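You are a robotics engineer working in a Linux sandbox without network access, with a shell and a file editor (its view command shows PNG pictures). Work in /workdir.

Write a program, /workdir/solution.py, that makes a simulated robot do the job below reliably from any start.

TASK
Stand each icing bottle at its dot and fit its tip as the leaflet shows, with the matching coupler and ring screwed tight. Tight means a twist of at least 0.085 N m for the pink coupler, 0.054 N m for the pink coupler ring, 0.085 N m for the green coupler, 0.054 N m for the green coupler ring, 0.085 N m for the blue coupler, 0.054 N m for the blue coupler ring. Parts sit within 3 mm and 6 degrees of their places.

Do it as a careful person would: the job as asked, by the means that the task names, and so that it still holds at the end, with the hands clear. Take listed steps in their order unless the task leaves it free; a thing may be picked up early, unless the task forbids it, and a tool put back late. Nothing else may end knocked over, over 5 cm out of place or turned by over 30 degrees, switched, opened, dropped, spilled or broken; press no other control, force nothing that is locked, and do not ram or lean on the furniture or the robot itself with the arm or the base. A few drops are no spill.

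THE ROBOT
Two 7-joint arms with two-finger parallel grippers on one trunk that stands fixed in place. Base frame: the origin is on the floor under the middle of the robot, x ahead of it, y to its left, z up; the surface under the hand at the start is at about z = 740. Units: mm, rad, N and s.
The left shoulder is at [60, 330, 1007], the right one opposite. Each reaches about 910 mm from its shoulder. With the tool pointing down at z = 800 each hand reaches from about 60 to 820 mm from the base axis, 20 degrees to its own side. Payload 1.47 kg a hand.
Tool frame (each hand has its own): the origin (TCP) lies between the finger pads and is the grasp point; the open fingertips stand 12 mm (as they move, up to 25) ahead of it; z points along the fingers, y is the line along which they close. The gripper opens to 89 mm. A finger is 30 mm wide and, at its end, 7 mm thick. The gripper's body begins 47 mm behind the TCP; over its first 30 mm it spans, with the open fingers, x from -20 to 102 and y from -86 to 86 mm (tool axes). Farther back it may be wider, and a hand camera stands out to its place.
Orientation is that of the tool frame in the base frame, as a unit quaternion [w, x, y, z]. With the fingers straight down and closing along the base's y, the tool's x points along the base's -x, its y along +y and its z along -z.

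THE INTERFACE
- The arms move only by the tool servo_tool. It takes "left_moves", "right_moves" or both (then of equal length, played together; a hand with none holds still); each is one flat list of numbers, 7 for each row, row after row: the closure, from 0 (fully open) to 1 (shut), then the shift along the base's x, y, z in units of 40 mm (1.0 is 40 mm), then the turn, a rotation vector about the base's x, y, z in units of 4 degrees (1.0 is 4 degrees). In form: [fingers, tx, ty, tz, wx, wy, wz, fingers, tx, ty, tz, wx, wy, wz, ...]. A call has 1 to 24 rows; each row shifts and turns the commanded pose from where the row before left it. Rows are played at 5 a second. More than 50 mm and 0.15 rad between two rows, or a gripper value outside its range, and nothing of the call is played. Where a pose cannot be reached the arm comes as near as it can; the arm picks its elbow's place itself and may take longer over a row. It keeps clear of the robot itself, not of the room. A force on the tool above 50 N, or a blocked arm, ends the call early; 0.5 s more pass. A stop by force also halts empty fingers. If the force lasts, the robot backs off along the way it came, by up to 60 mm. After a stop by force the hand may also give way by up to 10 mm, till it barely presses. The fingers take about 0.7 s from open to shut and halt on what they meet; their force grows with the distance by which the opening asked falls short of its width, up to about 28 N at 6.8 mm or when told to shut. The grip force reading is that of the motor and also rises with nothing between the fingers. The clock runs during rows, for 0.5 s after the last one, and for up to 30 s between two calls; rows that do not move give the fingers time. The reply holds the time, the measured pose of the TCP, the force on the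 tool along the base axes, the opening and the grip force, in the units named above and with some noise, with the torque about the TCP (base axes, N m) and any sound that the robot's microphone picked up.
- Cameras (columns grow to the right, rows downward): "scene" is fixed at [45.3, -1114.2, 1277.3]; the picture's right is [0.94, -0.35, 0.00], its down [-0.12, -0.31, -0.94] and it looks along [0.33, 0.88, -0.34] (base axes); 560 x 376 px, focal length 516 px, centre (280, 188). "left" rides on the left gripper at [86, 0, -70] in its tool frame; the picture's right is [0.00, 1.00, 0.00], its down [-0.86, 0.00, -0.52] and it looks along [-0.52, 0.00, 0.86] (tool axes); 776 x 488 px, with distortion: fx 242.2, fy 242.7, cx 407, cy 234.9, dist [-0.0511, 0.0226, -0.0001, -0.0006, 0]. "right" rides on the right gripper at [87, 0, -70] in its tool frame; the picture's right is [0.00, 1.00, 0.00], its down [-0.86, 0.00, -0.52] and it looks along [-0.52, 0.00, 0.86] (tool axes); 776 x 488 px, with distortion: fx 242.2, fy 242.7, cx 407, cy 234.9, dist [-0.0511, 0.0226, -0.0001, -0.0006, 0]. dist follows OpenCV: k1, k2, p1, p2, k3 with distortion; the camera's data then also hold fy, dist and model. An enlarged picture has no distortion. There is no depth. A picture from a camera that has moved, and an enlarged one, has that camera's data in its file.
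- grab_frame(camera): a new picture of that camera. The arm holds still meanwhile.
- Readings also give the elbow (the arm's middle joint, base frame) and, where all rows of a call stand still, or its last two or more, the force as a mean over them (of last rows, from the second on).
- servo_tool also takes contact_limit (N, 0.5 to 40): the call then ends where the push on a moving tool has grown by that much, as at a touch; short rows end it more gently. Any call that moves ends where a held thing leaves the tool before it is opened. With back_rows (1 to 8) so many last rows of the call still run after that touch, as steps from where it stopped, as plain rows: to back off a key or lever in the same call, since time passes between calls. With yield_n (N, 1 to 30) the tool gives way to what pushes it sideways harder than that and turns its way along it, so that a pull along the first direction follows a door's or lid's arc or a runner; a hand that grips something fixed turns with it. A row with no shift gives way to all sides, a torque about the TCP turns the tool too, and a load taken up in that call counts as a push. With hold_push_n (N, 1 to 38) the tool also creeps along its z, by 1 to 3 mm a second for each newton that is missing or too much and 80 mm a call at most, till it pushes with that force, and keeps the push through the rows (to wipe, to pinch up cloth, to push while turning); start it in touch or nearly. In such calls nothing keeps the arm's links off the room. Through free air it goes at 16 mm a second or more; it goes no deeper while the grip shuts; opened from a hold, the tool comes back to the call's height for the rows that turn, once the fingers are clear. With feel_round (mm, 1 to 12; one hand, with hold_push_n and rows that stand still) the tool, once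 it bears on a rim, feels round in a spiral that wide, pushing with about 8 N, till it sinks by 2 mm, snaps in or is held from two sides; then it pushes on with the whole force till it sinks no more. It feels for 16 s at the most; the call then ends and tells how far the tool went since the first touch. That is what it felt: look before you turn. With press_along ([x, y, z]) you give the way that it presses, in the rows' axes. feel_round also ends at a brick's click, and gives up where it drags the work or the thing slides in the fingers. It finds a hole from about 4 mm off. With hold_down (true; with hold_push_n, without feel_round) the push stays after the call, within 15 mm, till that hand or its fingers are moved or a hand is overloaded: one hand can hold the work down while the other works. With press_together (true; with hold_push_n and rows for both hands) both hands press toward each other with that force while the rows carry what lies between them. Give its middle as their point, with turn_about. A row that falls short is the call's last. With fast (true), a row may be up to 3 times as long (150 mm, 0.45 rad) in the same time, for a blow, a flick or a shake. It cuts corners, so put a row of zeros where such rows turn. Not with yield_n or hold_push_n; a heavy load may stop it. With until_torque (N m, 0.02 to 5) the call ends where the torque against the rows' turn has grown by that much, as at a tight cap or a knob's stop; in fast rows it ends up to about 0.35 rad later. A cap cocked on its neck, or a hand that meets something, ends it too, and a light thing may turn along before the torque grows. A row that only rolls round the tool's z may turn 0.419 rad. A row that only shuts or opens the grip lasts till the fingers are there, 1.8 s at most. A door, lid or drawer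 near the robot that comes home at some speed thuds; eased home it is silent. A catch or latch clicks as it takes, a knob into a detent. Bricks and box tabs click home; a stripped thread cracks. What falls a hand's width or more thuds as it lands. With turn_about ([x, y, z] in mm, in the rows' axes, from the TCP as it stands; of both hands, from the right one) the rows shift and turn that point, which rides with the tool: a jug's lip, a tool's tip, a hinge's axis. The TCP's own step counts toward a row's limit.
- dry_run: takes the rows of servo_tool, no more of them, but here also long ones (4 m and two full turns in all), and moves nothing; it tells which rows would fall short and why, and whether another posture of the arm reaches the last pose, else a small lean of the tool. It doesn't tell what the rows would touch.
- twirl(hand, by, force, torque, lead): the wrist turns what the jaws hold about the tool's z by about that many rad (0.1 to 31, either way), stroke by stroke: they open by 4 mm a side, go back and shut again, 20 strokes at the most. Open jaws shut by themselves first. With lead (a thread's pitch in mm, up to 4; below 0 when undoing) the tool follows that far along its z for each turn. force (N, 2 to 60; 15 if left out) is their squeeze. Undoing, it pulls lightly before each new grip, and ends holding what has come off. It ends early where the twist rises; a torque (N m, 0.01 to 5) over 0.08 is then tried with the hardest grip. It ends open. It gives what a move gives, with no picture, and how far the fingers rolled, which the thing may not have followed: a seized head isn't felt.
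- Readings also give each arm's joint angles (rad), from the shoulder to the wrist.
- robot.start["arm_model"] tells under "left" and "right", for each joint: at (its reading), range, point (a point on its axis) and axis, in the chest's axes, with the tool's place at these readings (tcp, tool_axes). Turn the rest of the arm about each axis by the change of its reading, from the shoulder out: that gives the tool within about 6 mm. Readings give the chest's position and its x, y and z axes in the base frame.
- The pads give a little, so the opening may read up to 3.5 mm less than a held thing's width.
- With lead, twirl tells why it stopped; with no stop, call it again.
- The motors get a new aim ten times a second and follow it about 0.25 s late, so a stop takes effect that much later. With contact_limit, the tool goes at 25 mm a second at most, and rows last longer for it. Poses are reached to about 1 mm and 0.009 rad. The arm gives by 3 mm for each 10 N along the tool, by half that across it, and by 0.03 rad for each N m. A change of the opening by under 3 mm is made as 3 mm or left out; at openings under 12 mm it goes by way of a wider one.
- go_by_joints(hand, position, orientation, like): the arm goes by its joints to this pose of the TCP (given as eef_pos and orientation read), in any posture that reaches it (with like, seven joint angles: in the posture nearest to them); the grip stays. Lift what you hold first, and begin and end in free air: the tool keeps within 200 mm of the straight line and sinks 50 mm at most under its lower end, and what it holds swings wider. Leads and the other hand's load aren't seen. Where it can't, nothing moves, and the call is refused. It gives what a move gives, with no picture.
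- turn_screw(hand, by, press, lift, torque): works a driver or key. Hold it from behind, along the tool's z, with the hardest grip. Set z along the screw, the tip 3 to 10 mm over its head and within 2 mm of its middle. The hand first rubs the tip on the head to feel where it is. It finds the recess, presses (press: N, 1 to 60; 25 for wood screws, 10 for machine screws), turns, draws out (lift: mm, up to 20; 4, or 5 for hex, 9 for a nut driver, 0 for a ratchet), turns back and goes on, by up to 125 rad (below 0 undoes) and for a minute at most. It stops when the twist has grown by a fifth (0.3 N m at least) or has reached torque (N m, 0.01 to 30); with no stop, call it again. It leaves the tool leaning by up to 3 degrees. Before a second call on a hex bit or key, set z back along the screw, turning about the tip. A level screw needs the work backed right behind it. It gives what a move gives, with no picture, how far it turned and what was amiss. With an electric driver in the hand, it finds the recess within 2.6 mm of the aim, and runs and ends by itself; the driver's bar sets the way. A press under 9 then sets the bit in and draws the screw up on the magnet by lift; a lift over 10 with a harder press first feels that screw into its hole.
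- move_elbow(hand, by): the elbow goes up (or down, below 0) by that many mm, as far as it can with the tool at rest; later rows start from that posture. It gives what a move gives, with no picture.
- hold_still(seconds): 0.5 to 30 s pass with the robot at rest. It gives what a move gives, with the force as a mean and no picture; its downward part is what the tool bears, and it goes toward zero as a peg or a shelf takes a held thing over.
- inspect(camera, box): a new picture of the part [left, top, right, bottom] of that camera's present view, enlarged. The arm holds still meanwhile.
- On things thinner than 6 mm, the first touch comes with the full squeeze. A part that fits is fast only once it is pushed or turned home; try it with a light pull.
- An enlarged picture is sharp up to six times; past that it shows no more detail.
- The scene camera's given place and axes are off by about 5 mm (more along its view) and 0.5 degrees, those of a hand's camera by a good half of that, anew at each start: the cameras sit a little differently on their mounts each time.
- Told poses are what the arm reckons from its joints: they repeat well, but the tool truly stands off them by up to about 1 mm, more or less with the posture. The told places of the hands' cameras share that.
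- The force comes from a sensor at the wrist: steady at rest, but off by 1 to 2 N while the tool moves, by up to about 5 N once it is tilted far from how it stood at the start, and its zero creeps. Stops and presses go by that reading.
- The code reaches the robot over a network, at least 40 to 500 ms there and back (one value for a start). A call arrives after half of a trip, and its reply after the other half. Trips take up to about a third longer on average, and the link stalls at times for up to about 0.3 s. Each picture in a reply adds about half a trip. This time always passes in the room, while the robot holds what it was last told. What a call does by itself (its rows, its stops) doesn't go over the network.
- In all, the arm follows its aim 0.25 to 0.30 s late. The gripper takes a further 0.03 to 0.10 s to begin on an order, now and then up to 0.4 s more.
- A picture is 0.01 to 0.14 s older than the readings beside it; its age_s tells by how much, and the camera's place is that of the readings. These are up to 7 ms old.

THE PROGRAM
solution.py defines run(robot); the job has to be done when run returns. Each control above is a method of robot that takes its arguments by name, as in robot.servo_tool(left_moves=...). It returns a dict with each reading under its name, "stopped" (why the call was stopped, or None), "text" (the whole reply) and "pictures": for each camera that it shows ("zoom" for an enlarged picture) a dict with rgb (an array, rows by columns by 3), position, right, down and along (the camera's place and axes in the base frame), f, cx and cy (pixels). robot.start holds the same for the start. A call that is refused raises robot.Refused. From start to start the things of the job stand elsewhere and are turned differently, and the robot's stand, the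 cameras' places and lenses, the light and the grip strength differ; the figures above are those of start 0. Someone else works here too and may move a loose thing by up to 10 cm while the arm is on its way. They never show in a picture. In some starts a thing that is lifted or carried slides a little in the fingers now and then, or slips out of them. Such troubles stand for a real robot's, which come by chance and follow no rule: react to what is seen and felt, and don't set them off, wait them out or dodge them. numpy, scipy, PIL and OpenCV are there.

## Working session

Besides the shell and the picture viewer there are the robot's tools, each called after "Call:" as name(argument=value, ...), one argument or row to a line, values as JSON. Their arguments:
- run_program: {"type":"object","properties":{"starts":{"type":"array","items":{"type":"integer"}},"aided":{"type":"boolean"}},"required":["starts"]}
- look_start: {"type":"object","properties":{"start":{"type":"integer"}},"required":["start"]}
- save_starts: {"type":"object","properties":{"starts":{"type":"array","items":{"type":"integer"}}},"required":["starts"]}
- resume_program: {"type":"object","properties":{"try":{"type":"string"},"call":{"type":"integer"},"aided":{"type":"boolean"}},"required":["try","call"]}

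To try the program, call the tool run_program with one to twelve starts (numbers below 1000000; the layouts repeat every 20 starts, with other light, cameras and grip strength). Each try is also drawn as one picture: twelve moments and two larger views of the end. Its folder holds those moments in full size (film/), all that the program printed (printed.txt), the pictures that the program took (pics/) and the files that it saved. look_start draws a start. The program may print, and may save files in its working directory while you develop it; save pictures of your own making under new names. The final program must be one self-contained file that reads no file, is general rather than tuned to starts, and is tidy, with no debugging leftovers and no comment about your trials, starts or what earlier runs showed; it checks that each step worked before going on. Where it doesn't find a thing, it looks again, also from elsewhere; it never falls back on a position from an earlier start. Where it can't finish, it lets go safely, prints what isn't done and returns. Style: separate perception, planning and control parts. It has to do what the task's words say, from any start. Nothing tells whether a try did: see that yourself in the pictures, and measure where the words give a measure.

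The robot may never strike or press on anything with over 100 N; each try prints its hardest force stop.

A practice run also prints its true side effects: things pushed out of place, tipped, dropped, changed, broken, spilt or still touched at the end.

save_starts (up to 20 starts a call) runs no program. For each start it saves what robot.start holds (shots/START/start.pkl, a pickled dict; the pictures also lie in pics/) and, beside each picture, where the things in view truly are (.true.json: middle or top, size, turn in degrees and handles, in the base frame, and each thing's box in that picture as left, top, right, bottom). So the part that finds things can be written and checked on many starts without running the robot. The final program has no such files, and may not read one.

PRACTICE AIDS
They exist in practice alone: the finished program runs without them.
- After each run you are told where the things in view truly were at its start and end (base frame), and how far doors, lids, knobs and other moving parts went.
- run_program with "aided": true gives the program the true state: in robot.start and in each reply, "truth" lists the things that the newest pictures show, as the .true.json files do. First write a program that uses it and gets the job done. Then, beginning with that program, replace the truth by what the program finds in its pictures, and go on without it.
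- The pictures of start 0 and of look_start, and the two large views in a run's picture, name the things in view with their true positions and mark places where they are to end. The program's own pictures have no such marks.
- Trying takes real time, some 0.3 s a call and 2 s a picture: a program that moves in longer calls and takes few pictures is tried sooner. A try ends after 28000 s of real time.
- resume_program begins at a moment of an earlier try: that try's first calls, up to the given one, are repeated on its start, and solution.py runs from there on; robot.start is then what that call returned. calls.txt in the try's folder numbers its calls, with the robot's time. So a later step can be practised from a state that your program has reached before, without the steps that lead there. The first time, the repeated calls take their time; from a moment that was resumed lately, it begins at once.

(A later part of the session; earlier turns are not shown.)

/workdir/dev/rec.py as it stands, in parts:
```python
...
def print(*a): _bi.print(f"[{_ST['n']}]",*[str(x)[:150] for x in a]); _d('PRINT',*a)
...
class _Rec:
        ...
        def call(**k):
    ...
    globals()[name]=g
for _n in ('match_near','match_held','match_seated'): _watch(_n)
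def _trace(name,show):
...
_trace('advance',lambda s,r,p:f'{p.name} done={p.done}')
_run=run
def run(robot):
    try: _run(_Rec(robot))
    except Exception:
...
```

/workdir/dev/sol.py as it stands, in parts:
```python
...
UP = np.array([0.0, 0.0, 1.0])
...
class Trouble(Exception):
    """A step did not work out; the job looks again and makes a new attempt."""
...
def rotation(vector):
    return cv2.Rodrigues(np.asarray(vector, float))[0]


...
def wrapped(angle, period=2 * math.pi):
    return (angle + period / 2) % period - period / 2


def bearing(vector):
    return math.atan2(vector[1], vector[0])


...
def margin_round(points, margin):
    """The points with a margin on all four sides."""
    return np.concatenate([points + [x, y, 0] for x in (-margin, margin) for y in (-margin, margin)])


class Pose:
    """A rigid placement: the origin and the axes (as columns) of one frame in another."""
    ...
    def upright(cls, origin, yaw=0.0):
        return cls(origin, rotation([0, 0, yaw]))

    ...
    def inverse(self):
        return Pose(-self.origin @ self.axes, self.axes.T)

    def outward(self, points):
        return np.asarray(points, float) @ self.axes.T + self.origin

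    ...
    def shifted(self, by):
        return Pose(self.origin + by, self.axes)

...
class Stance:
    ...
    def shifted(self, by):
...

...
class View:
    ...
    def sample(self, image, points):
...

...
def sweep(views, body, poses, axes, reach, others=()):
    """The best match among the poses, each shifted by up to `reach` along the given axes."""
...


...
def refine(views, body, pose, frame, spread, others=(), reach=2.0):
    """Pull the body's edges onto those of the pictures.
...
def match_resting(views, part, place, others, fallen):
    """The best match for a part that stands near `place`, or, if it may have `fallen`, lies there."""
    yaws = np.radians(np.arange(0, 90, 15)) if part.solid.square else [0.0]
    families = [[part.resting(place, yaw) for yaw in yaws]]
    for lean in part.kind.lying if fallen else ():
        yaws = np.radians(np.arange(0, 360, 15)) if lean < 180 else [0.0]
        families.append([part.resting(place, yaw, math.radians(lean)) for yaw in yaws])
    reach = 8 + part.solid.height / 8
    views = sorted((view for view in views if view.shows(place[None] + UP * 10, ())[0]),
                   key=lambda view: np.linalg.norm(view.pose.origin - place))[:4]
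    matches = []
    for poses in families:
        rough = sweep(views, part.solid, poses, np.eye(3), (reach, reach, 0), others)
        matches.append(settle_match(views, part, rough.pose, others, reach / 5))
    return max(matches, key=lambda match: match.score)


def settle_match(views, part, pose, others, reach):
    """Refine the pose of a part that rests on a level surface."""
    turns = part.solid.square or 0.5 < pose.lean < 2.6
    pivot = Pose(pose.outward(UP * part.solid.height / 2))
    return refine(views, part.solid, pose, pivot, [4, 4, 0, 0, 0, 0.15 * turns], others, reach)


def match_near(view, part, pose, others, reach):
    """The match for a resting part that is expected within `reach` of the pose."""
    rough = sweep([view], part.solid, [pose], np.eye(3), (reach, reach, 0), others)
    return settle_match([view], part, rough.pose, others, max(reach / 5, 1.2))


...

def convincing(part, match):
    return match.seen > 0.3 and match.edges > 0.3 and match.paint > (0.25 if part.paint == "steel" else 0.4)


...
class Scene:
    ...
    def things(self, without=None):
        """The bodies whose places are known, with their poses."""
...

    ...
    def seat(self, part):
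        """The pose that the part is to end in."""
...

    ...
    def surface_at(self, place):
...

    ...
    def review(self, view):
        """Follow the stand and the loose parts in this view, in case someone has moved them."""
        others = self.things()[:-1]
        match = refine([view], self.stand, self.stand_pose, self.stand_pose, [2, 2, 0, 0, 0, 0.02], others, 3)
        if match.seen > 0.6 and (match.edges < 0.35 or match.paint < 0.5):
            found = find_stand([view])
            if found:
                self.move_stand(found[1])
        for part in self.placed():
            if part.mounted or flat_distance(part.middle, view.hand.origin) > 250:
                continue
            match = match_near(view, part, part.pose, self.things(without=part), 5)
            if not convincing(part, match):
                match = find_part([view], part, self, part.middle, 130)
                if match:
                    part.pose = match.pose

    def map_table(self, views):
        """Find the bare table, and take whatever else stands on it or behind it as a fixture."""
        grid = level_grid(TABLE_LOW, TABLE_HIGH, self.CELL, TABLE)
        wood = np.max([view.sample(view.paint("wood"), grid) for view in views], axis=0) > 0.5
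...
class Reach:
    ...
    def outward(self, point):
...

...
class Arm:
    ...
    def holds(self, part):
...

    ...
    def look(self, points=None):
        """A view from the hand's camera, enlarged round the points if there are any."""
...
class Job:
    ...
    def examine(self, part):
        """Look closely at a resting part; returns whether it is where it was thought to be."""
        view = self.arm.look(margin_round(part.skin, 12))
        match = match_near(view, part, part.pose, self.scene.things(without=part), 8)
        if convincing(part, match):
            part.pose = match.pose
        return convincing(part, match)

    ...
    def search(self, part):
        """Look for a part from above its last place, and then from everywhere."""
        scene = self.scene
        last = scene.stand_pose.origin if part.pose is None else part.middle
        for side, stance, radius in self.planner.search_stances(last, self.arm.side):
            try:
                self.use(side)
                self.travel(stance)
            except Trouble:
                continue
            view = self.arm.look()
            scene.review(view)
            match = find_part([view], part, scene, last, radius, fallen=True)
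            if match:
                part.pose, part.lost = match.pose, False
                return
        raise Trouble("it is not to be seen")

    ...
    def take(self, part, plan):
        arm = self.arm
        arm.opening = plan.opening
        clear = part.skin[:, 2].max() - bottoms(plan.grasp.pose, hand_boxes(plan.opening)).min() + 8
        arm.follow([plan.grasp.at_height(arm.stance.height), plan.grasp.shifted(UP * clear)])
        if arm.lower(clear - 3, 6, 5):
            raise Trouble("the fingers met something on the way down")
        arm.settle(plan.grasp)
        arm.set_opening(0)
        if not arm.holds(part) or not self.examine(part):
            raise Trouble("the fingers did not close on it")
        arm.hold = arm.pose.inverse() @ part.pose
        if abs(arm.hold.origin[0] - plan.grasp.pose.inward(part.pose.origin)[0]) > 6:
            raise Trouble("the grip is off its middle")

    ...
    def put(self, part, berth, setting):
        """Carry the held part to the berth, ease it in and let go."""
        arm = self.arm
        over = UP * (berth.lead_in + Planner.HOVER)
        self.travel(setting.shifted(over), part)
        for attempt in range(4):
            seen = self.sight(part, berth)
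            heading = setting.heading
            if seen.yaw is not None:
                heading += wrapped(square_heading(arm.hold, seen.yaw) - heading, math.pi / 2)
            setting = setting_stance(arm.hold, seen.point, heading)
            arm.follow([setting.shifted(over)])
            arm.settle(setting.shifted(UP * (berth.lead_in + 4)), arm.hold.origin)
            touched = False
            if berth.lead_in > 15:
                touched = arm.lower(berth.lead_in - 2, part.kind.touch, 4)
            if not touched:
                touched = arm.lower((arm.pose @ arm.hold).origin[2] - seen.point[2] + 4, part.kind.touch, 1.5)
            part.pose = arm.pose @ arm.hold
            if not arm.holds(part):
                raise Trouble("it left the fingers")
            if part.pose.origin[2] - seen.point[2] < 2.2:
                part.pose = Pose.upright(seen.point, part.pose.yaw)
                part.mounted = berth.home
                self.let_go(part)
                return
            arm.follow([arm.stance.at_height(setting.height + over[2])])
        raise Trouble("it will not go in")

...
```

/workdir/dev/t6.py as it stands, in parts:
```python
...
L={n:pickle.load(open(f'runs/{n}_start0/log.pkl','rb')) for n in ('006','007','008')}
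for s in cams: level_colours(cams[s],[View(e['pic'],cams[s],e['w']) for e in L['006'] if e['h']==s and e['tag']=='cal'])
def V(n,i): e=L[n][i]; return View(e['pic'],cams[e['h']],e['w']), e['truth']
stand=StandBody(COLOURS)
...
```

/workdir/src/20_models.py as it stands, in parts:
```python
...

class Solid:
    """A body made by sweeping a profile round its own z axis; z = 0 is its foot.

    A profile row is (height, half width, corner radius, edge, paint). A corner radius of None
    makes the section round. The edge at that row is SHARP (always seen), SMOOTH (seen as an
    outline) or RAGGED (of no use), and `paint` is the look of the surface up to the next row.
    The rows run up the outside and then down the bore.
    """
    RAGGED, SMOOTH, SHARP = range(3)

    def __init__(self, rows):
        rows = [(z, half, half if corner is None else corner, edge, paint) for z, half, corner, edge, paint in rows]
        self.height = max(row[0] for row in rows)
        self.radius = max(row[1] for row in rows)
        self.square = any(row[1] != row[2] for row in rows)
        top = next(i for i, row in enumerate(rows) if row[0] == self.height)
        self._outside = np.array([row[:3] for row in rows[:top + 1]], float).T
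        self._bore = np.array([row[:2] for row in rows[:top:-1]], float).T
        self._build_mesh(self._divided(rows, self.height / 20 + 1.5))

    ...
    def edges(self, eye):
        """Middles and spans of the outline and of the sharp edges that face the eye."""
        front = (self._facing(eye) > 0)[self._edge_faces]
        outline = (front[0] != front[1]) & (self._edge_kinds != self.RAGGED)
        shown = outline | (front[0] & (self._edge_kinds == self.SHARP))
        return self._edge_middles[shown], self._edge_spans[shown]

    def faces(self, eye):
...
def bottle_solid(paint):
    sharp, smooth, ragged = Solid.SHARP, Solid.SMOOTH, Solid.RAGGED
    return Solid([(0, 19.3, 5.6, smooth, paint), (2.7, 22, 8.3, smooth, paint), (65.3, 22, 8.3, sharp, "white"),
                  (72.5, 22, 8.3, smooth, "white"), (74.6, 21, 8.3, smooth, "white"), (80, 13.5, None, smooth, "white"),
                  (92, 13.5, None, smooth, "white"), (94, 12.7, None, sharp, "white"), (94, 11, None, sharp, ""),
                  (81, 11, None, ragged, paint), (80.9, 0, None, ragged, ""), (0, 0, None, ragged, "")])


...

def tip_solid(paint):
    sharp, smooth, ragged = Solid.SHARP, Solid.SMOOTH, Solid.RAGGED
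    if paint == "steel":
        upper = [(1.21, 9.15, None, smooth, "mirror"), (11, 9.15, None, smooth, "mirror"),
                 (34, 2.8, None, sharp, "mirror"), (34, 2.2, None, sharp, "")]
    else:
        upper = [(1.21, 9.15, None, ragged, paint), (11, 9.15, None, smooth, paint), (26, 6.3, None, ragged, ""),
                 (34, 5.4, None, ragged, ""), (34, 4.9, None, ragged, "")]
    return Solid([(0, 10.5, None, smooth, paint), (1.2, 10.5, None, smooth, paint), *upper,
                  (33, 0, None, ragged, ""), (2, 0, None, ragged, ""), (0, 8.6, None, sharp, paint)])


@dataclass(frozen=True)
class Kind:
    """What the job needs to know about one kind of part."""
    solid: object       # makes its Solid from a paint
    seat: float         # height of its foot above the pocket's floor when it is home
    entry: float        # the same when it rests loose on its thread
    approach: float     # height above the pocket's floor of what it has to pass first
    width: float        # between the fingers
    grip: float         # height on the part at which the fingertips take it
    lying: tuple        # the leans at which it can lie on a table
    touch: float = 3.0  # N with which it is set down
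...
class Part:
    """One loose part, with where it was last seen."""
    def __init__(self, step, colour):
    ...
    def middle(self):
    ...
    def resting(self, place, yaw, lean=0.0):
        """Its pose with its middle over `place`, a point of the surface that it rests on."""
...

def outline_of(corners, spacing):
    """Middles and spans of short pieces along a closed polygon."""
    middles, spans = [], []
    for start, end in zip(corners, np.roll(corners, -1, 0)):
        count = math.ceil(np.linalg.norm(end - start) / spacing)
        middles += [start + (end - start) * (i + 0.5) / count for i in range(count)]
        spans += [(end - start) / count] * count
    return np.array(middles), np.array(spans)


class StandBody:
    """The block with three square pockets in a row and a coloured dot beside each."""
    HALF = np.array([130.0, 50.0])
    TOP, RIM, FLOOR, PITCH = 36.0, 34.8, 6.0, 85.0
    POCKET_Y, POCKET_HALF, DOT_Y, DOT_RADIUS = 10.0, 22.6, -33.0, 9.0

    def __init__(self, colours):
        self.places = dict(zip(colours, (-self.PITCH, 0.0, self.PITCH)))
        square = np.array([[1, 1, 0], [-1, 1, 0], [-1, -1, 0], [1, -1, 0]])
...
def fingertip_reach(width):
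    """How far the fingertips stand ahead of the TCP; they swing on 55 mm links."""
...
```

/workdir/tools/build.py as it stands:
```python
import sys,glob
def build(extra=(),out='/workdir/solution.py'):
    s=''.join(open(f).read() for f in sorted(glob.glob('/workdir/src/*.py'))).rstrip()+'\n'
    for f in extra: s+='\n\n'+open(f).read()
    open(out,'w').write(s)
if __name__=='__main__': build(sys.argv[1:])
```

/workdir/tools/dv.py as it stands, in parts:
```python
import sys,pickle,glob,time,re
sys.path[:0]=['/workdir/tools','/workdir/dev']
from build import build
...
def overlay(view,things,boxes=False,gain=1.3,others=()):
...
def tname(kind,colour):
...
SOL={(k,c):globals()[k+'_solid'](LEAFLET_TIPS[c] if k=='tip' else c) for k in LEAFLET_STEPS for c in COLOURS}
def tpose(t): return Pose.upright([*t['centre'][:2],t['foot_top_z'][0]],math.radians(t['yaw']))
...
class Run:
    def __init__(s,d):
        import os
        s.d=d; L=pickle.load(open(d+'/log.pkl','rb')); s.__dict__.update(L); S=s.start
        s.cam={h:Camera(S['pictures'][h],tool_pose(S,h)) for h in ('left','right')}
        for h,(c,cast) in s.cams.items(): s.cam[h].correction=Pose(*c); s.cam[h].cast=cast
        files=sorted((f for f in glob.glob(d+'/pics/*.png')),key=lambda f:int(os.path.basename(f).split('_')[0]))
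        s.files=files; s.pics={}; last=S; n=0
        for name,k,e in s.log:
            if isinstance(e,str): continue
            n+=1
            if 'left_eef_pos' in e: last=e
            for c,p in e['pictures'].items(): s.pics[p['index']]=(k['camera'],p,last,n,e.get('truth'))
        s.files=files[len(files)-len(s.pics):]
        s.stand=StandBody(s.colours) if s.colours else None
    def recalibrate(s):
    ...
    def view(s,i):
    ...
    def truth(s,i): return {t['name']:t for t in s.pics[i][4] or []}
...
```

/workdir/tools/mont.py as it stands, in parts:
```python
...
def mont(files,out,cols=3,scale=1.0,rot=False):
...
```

View /workdir/view/a.png

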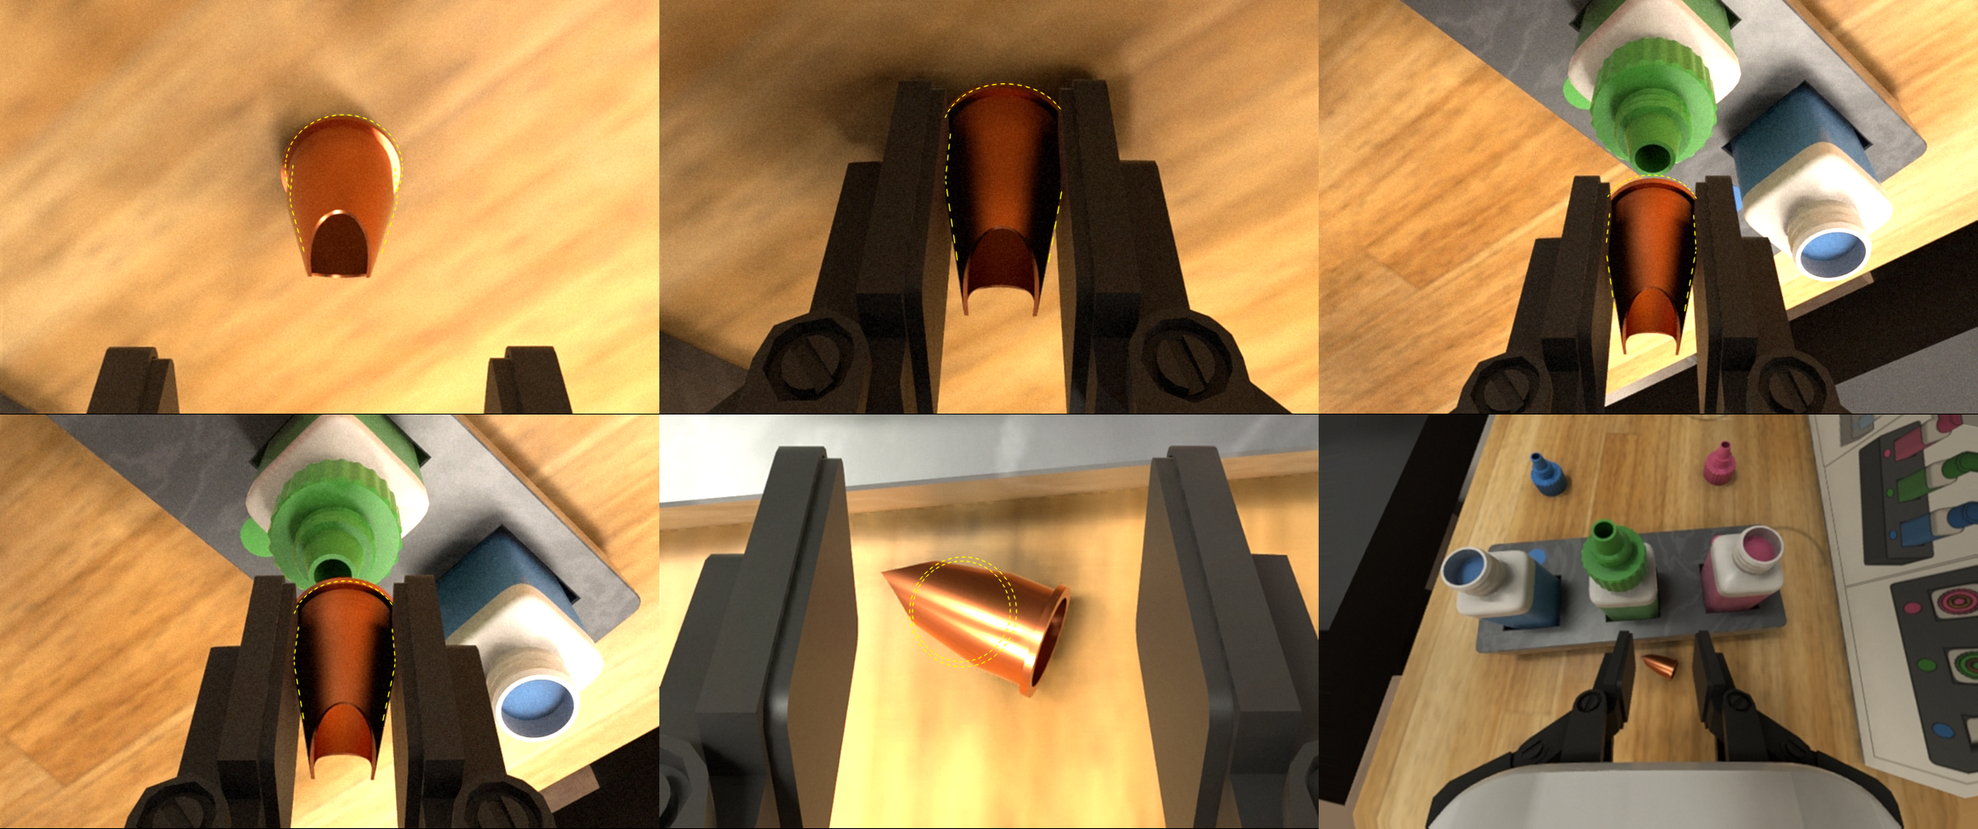

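```bash
cd /workdir; cat > /tmp/q.py <<'EOF'
import sys; sys.path.insert(0,'/workdir/dev')
from t6 import *
R=Run('runs/015_start0'); n=0
for name,k,e in R.log:
    n+=1
    if 830<n<838: print(n,name,[(t['centre'],t['yaw']) for t in e.get('truth') or [] if 'copper' in t['name']],e.get('left_eef_pos'))
R.recalibrate()
# unroll the tips' cones
ims=[]
def unroll(v,P,r26=6.3,r34=5.4):
    th=np.radians(np.arange(0,360,.5)); z=np.arange(36,16,-1/12); r=np.interp(z,[11,26,34,42],[9.15,r26,r34,2*r34-r26])
    pts=np.dstack([r[:,None]*np.cos(th),r[:,None]*np.sin(th),np.repeat(z[:,None],len(th),1)])
    im=np.ascontiguousarray(np.clip(v.sample(v.rgb,P.outward(pts))*1.6,0,255).astype('u1'))
    for zz in range(18,36,2): im[int((36-zz)*12),::6]=(0,255,255)
    return im
D=[(V('006',12),'pink'),(V('006',13),'green'),(V('008',1),'green'),((R.view(145),R.truth(145)),'green'),(V('006',16),'pink'),(V('006',18),'green'),(V('006',19),'pink'),(V('006',20),'pink')]
for (v,T),c in D:
    p=Part('tip',c); P=tpose(T[tname('tip',c)]); m=match_near(v,p,P,[],3)
    ims+= [v.rgb[::2,::2],unroll(v,m.pose)]
W=np.zeros((4*245,2*(388+720),3),'u1')
for i in range(8):
    y,x=i//2*245,i%2*1108; a,b=ims[2*i],ims[2*i+1]; W[y:y+a.shape[0],x:x+a.shape[1]]=a; W[y:y+b.shape[0],x+388:x+1108]=b
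mont([W],'view/a.png',1,.9)
EOF
sed -i "s/return View(e\['pic'\],cams\[e\['h'\]\],e\['w'\])/return View(e['pic'],cams[e['h']],e['pos'],e['w'])/; s/View(e\['pic'\],cams\[s\],e\['w'\])/View(e['pic'],cams[s],e['pos'],e['w'])/" dev/t6.py; sed -i "s/^for s,c in (('right'.*/for s,c in (('right',[-.83,3.79,-.08,0,.004,.0025]),('left',[2,-2.03,2.83,-.0029,-.002,.0053])):/" dev/t6.py; python /tmp/q.py
```

```text
831 inspect [([573.0, -85.0, 757.0], 49.0)] None
832 servo_tool [([467.0, 25.0, 902.0], 51.0)] [465.4, 25.9, 913.0]
833 inspect [([467.0, 25.0, 902.0], 51.0)] None
834 servo_tool [([467.0, 22.0, 910.0], 51.0)] [464.6, 24.1, 919.6]
835 servo_tool [([467.0, 22.0, 891.0], 51.0)] [464.9, 23.6, 901.6]
836 servo_tool [([467.0, 21.0, 882.0], 51.0)] [464.8, 23.6, 891.9]
837 servo_tool [([467.0, 21.0, 910.0], 51.0)] [464.5, 23.0, 919.9]
```

View /workdir/view/a.png

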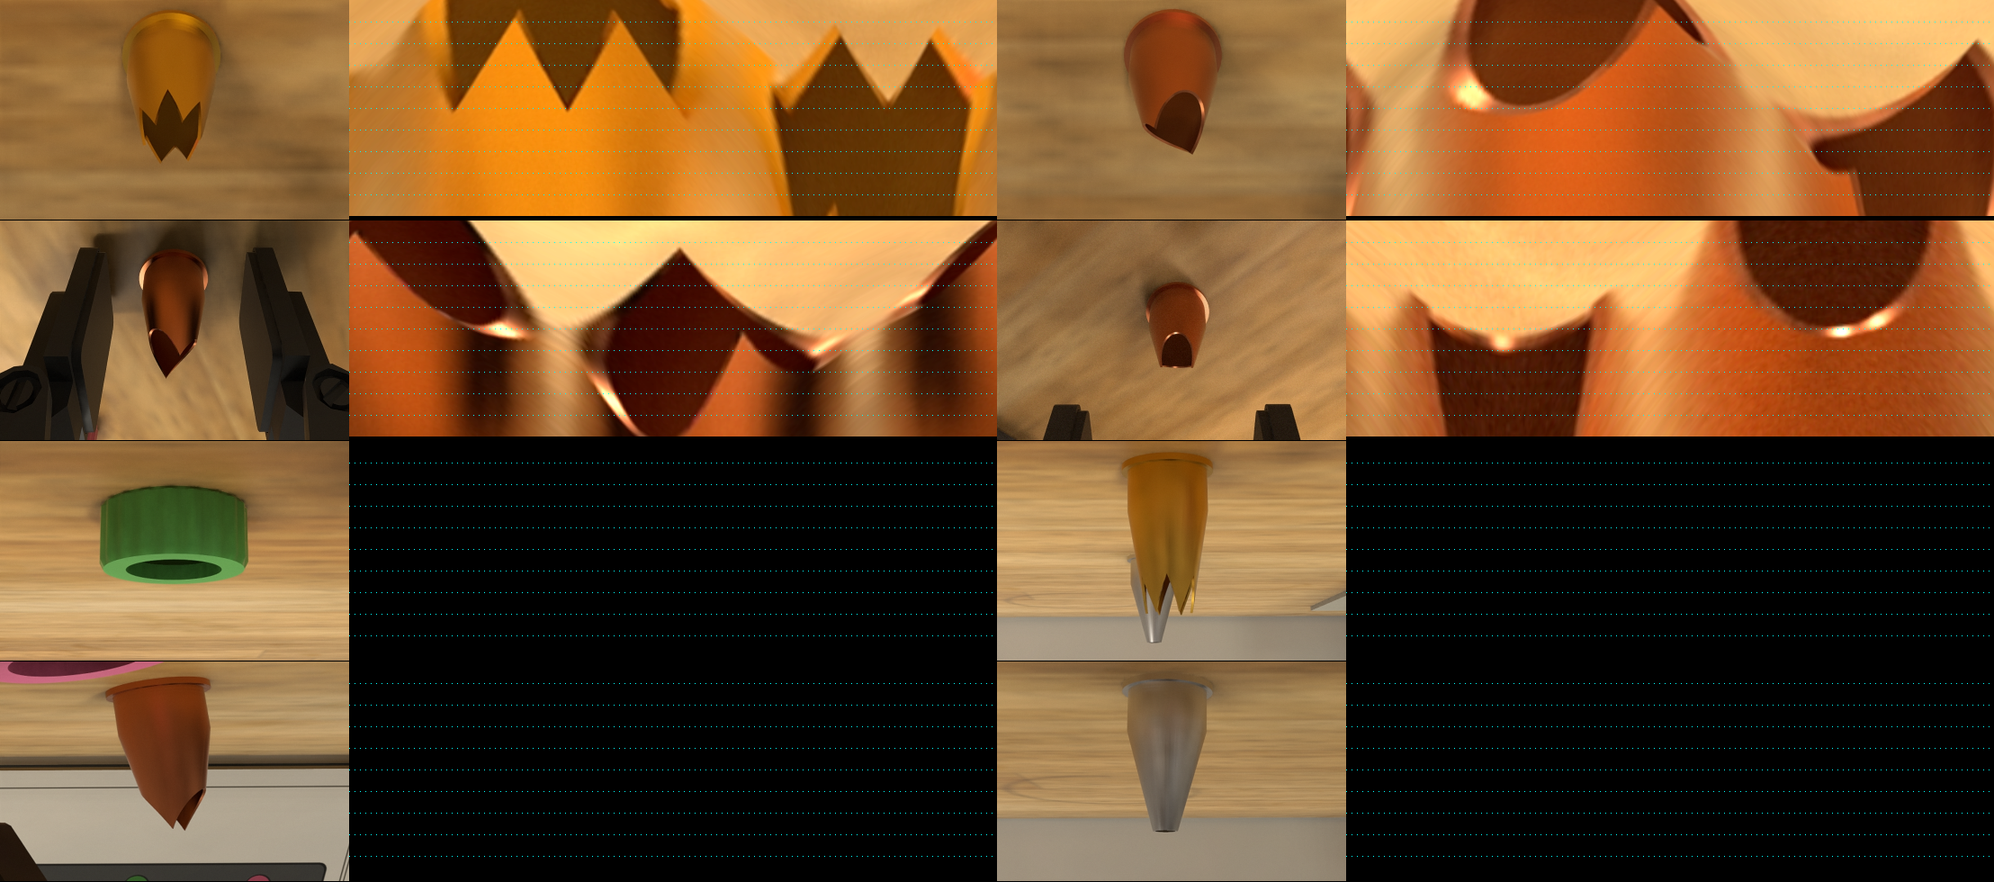

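```bash
cd /workdir; python - <<'EOF'
s=open('src/20_models.py').read()
s=s.replace('''    The rows run up the outside and then down the bore.
    """''','''    The rows run up the outside and then down the bore. `crown` is a closed line of points along a
    toothed rim, and `period` the turn after which the body looks the same again.
    """''')
s=s.replace('''    def __init__(self, rows):
        rows = [(z''','''    def __init__(self, rows, period=0.0, crown=None):
        self.period = period
        self._crown = np.zeros((2, 0, 3)) if crown is None else outline_of(crown, 1.0)
        rows = [(z''')
s=s.replace('''        return self._edge_middles[shown], self._edge_spans[shown]
''','''        return np.concatenate([[self._edge_middles[shown], self._edge_spans[shown]], self._crown], axis=1)

    def spins(self, step):
        """Turns about its own axis, `step` degrees apart, that make it look different."""
        return np.arange(0, self.period + 1e-3 - math.radians(step), math.radians(step)) if self.period else [0.0]
''')
a=s.index('def outline_of'); b=s.index('class StandBody'); fn=s[a:b]; s=s[:a]+s[b:]
s=s.replace('class Solid:',fn+'class Solid:',1)
s=s.replace('''(80.9, 0, None, ragged, ""), (0, 0, None, ragged, "")])''','''(80.9, 0, None, ragged, ""), (0, 0, None, ragged, "")],
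                 period=math.pi / 2)''')
a=s.index('def tip_solid'); b=s.index('@dataclass(frozen=True)\nclass Kind')
s=s[:a]+'''def tip_solid(paint):
    sharp, smooth, ragged = Solid.SHARP, Solid.SMOOTH, Solid.RAGGED
    flange = [(0, 10.5, None, smooth, paint), (1.2, 10.5, None, smooth, paint)]
    bore = [(25, 0, None, ragged, ""), (2, 0, None, ragged, ""), (0, 8.6, None, sharp, paint)]
    if paint == "steel":
        return Solid([*flange, (1.21, 9.15, None, smooth, "mirror"), (11, 9.15, None, smooth, "mirror"),
                      (34, 2.8, None, sharp, "mirror"), (34, 2.2, None, sharp, ""), *bore])
    angles = np.arange(48) * math.pi / 24
    period = math.pi / 3 if paint == "gold" else math.pi
    z = 34 - (8 * np.abs(wrapped(angles, period)) / (period / 2) if paint == "gold" else 9 * np.abs(np.sin(angles)))
    radius = np.interp(z, [11, 34], [9.15, TOP[paint]]) - 0.2
    crown = np.column_stack([radius * np.cos(angles), radius * np.sin(angles), z])
    notch = np.interp(26, [11, 34], [9.15, TOP[paint]])
    return Solid([*flange, (1.21, 9.15, None, ragged, paint), (11, 9.15, None, smooth, paint),
                  (26, notch, None, ragged, ""), (34, TOP[paint], None, ragged, ""), (34, TOP[paint], None, ragged, ""),
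                  (25.1, notch, None, ragged, ""), *bore], period, crown)


TOP = {"gold": 5.2, "copper": 5.2}


'''+s[b:]
open('src/20_models.py','w').write(s)

s=open('src/34_search.py').read()
s=s.replace('''    yaws = np.radians(np.arange(0, 90, 15)) if part.solid.square else [0.0]
    families = [[part.resting(place, yaw) for yaw in yaws]]
''','''    families = [[part.resting(place, yaw) for yaw in part.solid.spins(15)]]
''')
s=s.replace("turns = part.solid.square or 0.5 < pose.lean < 2.6","turns = part.solid.period > 0 or 0.5 < pose.lean < 2.6")
a=s.index('def match_near'); b=s.index('def convincing')
s=s[:a]+'''def spun(part, pose):
    """The pose, and for a tip with teeth also those that differ from it only by their position."""
    return [pose] if part.solid.square else [pose @ Pose.upright((0, 0, 0), spin) for spin in part.solid.spins(10)]


def match_near(view, part, pose, others, reach):
    """The match for a resting part that is expected within `reach` of the pose."""
    rough = sweep([view], part.solid, spun(part, pose), np.eye(3), (reach, reach, 0), others)
    return settle_match([view], part, rough.pose, others, max(reach / 5, 1.2))


def match_gripped(view, part, pose, others):
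    """The match for a resting part on which the fingers have closed, bringing it to their middle."""
    across = view.hand.axes[:, 1]
    spot = pose.outward(UP * (part.kind.grip + 6))
    pose = pose.shifted(across * ((view.hand.origin - spot) @ across))
    frame = Pose.upright(spot, bearing(across) + math.pi / 2)
    rough = sweep([view], part.solid, spun(part, pose), frame.axes, (5, 0, 0), others)
    turns = part.solid.period > 0 or 0.5 < pose.lean < 2.6
    return refine([view], part.solid, rough.pose, frame, [3, 0.1, 0, 0, 0, 0.1 * turns], others, 1.2)


def match_held(view, part, pose, others):
    """The match for a part that may have slid or swung between the fingers."""
    pinch = Pose(view.hand.outward([0, 0, fingertip_reach(part.kind.width) - 8]), view.hand.axes)
    stayed = refine([view], part.solid, pose, pinch, [0.3, 0.1, 0.3, 0, 0.005, 0], others, 1.2)
    swings = [pinch @ Pose(axes=rotation([0, angle, 0])) @ pinch.inverse() @ pose for angle in np.arange(-3, 4) * 0.08]
    rough = sweep([view], part.solid, swings, view.hand.axes, (7, 0, 7), others)
    slid = refine([view], part.solid, rough.pose, pinch, [3, 0.1, 3, 0, 0.08, 0], others, 1.5)
    return slid if slid.edges > stayed.edges + 0.12 else stayed


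def match_seated(view, part, seat, others):
    """The match for a part on its place in the stand, which may stand higher than its seat."""
    rough = sweep([view], part.solid, spun(part, seat.shifted(UP * 4)), np.eye(3), (0, 0, 8), others)
    return refine([view], part.solid, rough.pose, rough.pose, [0.5, 0.5, 3, 0, 0, 0.1 * bool(part.solid.period)], others, 2.0)


'''+s[b:]
open('src/34_search.py','w').write(s)

s=open('src/60_job.py').read()
s=s.replace('''        match = match_near(view, part, part.pose, self.scene.things(without=part), 8)
        if convincing(part, match):''','''        others = self.scene.things(without=part)
        match = match_near(view, part, part.pose, others, 8)
        if match.edges < 0.45 and not part.mounted:
            other = match_resting([view], part, self.scene.surface_at(part.middle), others, fallen=True)
            other = match_near(view, part, other.pose, others, 3)
            match = other if other.edges > match.edges + 0.08 else match
        if convincing(part, match):''')
s=s.replace('''                part.pose, part.lost = match.pose, False
                return
''','''                part.pose = match.pose
                if self.examine(part):
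                    part.lost = False
                    return
''')
s=s.replace('''        if not arm.holds(part) or not self.examine(part):
            raise Trouble("the fingers did not close on it")
        arm.hold = arm.pose.inverse() @ part.pose
''','''        if not arm.holds(part):
            raise Trouble("the fingers did not close on it")
        view = arm.look(margin_round(part.skin, 8))
        match = match_gripped(view, part, part.pose, self.scene.things(without=part))
        if not convincing(part, match):
            raise Trouble("it does not look right between the fingers")
        part.pose, arm.hold = match.pose, view.hand.inverse() @ match.pose
''')
open('src/60_job.py','w').write(s)
s=open('dev/rec.py').read()
s=s.replace("('match_near','match_held','match_seated')","('match_near','match_held','match_seated','match_gripped')")
s=s.replace("_run=run\n","_run=run\nJob.ATTEMPTS=3\n")
open('dev/rec.py','w').write(s)
EOF
cat > /tmp/q.py <<'EOF'
import sys; sys.path.insert(0,'/workdir/dev')
from t6 import *
import sol
R=Run('runs/015_start0'); R.recalibrate(); ims=[]
D=[(V('006',12),'pink'),(V('006',18),'pink'),(V('006',13),'green'),(V('008',1),'green'),((R.view(145),R.truth(145)),'green'),(V('006',19),'green'),(V('008',4),'green'),((R.view(146),R.truth(146)),'green')]
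for top in (4.4,4.8,5.2,5.6,6.0):
    sol.TOP.update(gold=top,copper=top); out=[]
    for k,((v,T),c) in enumerate(D):
        p=Part('tip',c); P=tpose(T[tname('tip',c)]); m=match_near(v,p,P,[],3) if k<7 else match_gripped(v,p,P,[])
        out.append(f'{m.edges:.2f}{(v.hand.axes.T@(m.pose.origin-P.origin))[:2].round(1)}')
        if top==5.2: ims.append(overlay(v,[(p.solid,m.pose)],False,1.5))
    print(top,*out)
mont(ims,'view/a.png',4,.65)
EOF
python /tmp/q.py
```

```text
4.4 0.57[-0.2 -0.1] 0.43[-1.4 -0.5] 0.64[0.4 0.5] 0.65[ 0.5 -0.2] 0.65[-0.2 -0.6] 0.70[-2.1  1.4] 0.63[-0.9  0.4] 0.57[-0.  -0.3]
4.8 0.61[-0.2 -0.2] 0.56[-1.4 -0.5] 0.63[0.4 0.5] 0.56[ 0.5 -0.2] 0.64[-0.1 -0.6] 0.66[-2.1  1.3] 0.57[-0.8  0.4] 0.55[ 0.1 -0.3]
5.2 0.65[-0.2 -0.2] 0.53[-1.4 -0.5] 0.55[0.4 0.5] 0.48[ 0.6 -0.1] 0.56[-0.2 -0.6] 0.61[-2.1  1.4] 0.50[-0.2  0.4] 0.50[ 0.2 -0.3]
5.6 0.60[-0.2 -0.2] 0.61[-1.4 -0.5] 0.48[0.4 0.5] 0.42[ 0.5 -0.1] 0.49[-0.1 -0.6] 0.58[-2.1  1.3] 0.40[-0.9  0.5] 0.42[ 0.2 -0.4]
6.0 0.45[-0.2 -0.3] 0.51[-1.4 -0.5] 0.46[0.4 0.4] 0.39[ 0.6 -0.1] 0.45[-0.1 -0.6] 0.53[-2.1  1.3] 0.38[-0.9  0.5] 0.35[ 0.3 -0.3]
```

View /workdir/view/a.png

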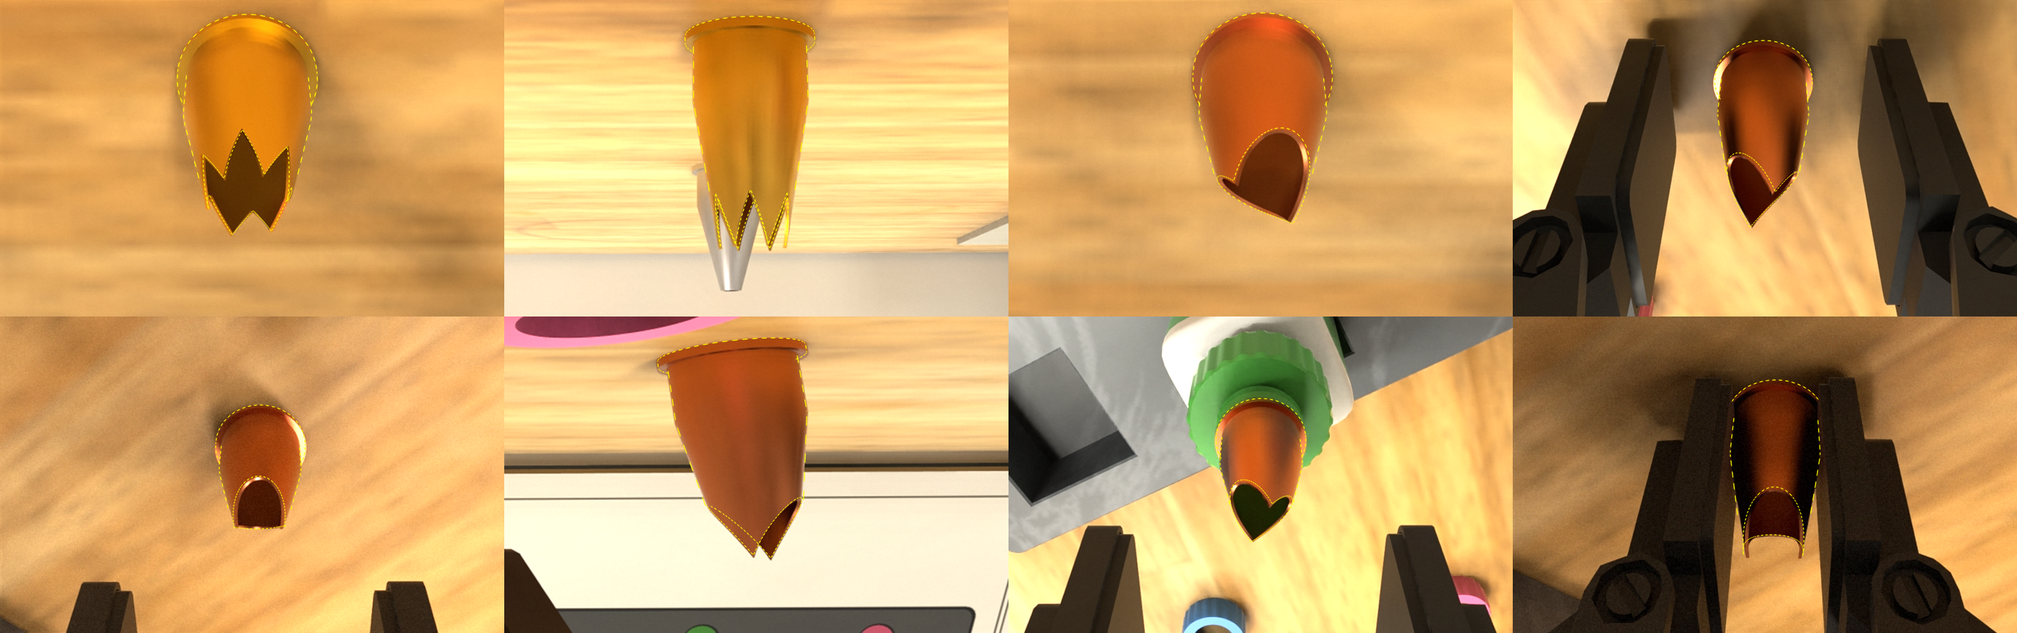

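```bash
cd /workdir; python - <<'EOF'
s=open('src/20_models.py').read()
s=s.replace('TOP = {"gold": 5.2, "copper": 5.2}\n\n\n','')
a=s.index('    angles = np.arange(48) * math.pi / 24\n    period'); b=s.index('@dataclass(frozen=True)\nclass Kind')
s=s[:a]+'''    angles = np.arange(48) * math.pi / 24
    if paint == "gold":   # the star has six teeth, the leaf two points
        period, top, z = math.pi / 3, 5.3, 34 - 48 / math.pi * np.abs(wrapped(angles, math.pi / 3))
    else:
        period, top, z = math.pi, 4.6, 34 - 9 * np.abs(np.sin(angles))
    radius, notch = np.interp(z, [11, 34], [8.95, top - 0.2]), np.interp(26, [11, 34], [9.15, top])
    return Solid([*flange, (1.21, 9.15, None, ragged, paint), (11, 9.15, None, smooth, paint),
                  (26, notch, None, ragged, ""), (34, top, None, ragged, ""), (34, top, None, ragged, ""),
                  (25.1, notch, None, ragged, ""), *bore],
                 period, np.column_stack([radius * np.cos(angles), radius * np.sin(angles), z]))


'''+s[b:]
open('src/20_models.py','w').write(s)
EOF
python tools/build.py dev/rec.py; python - <<'EOF'
import sys; sys.path.insert(0,'/workdir/tools')
from dv import *
print(SOL['tip','pink'].spins(10),SOL['bottle','pink'].spins(15),SOL['tip','blue'].spins(10))
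EOF
```

```text
[0.   0.17 0.35 0.52 0.7  0.87] [0.   0.26 0.52 0.79 1.05 1.31] [0.0]
```

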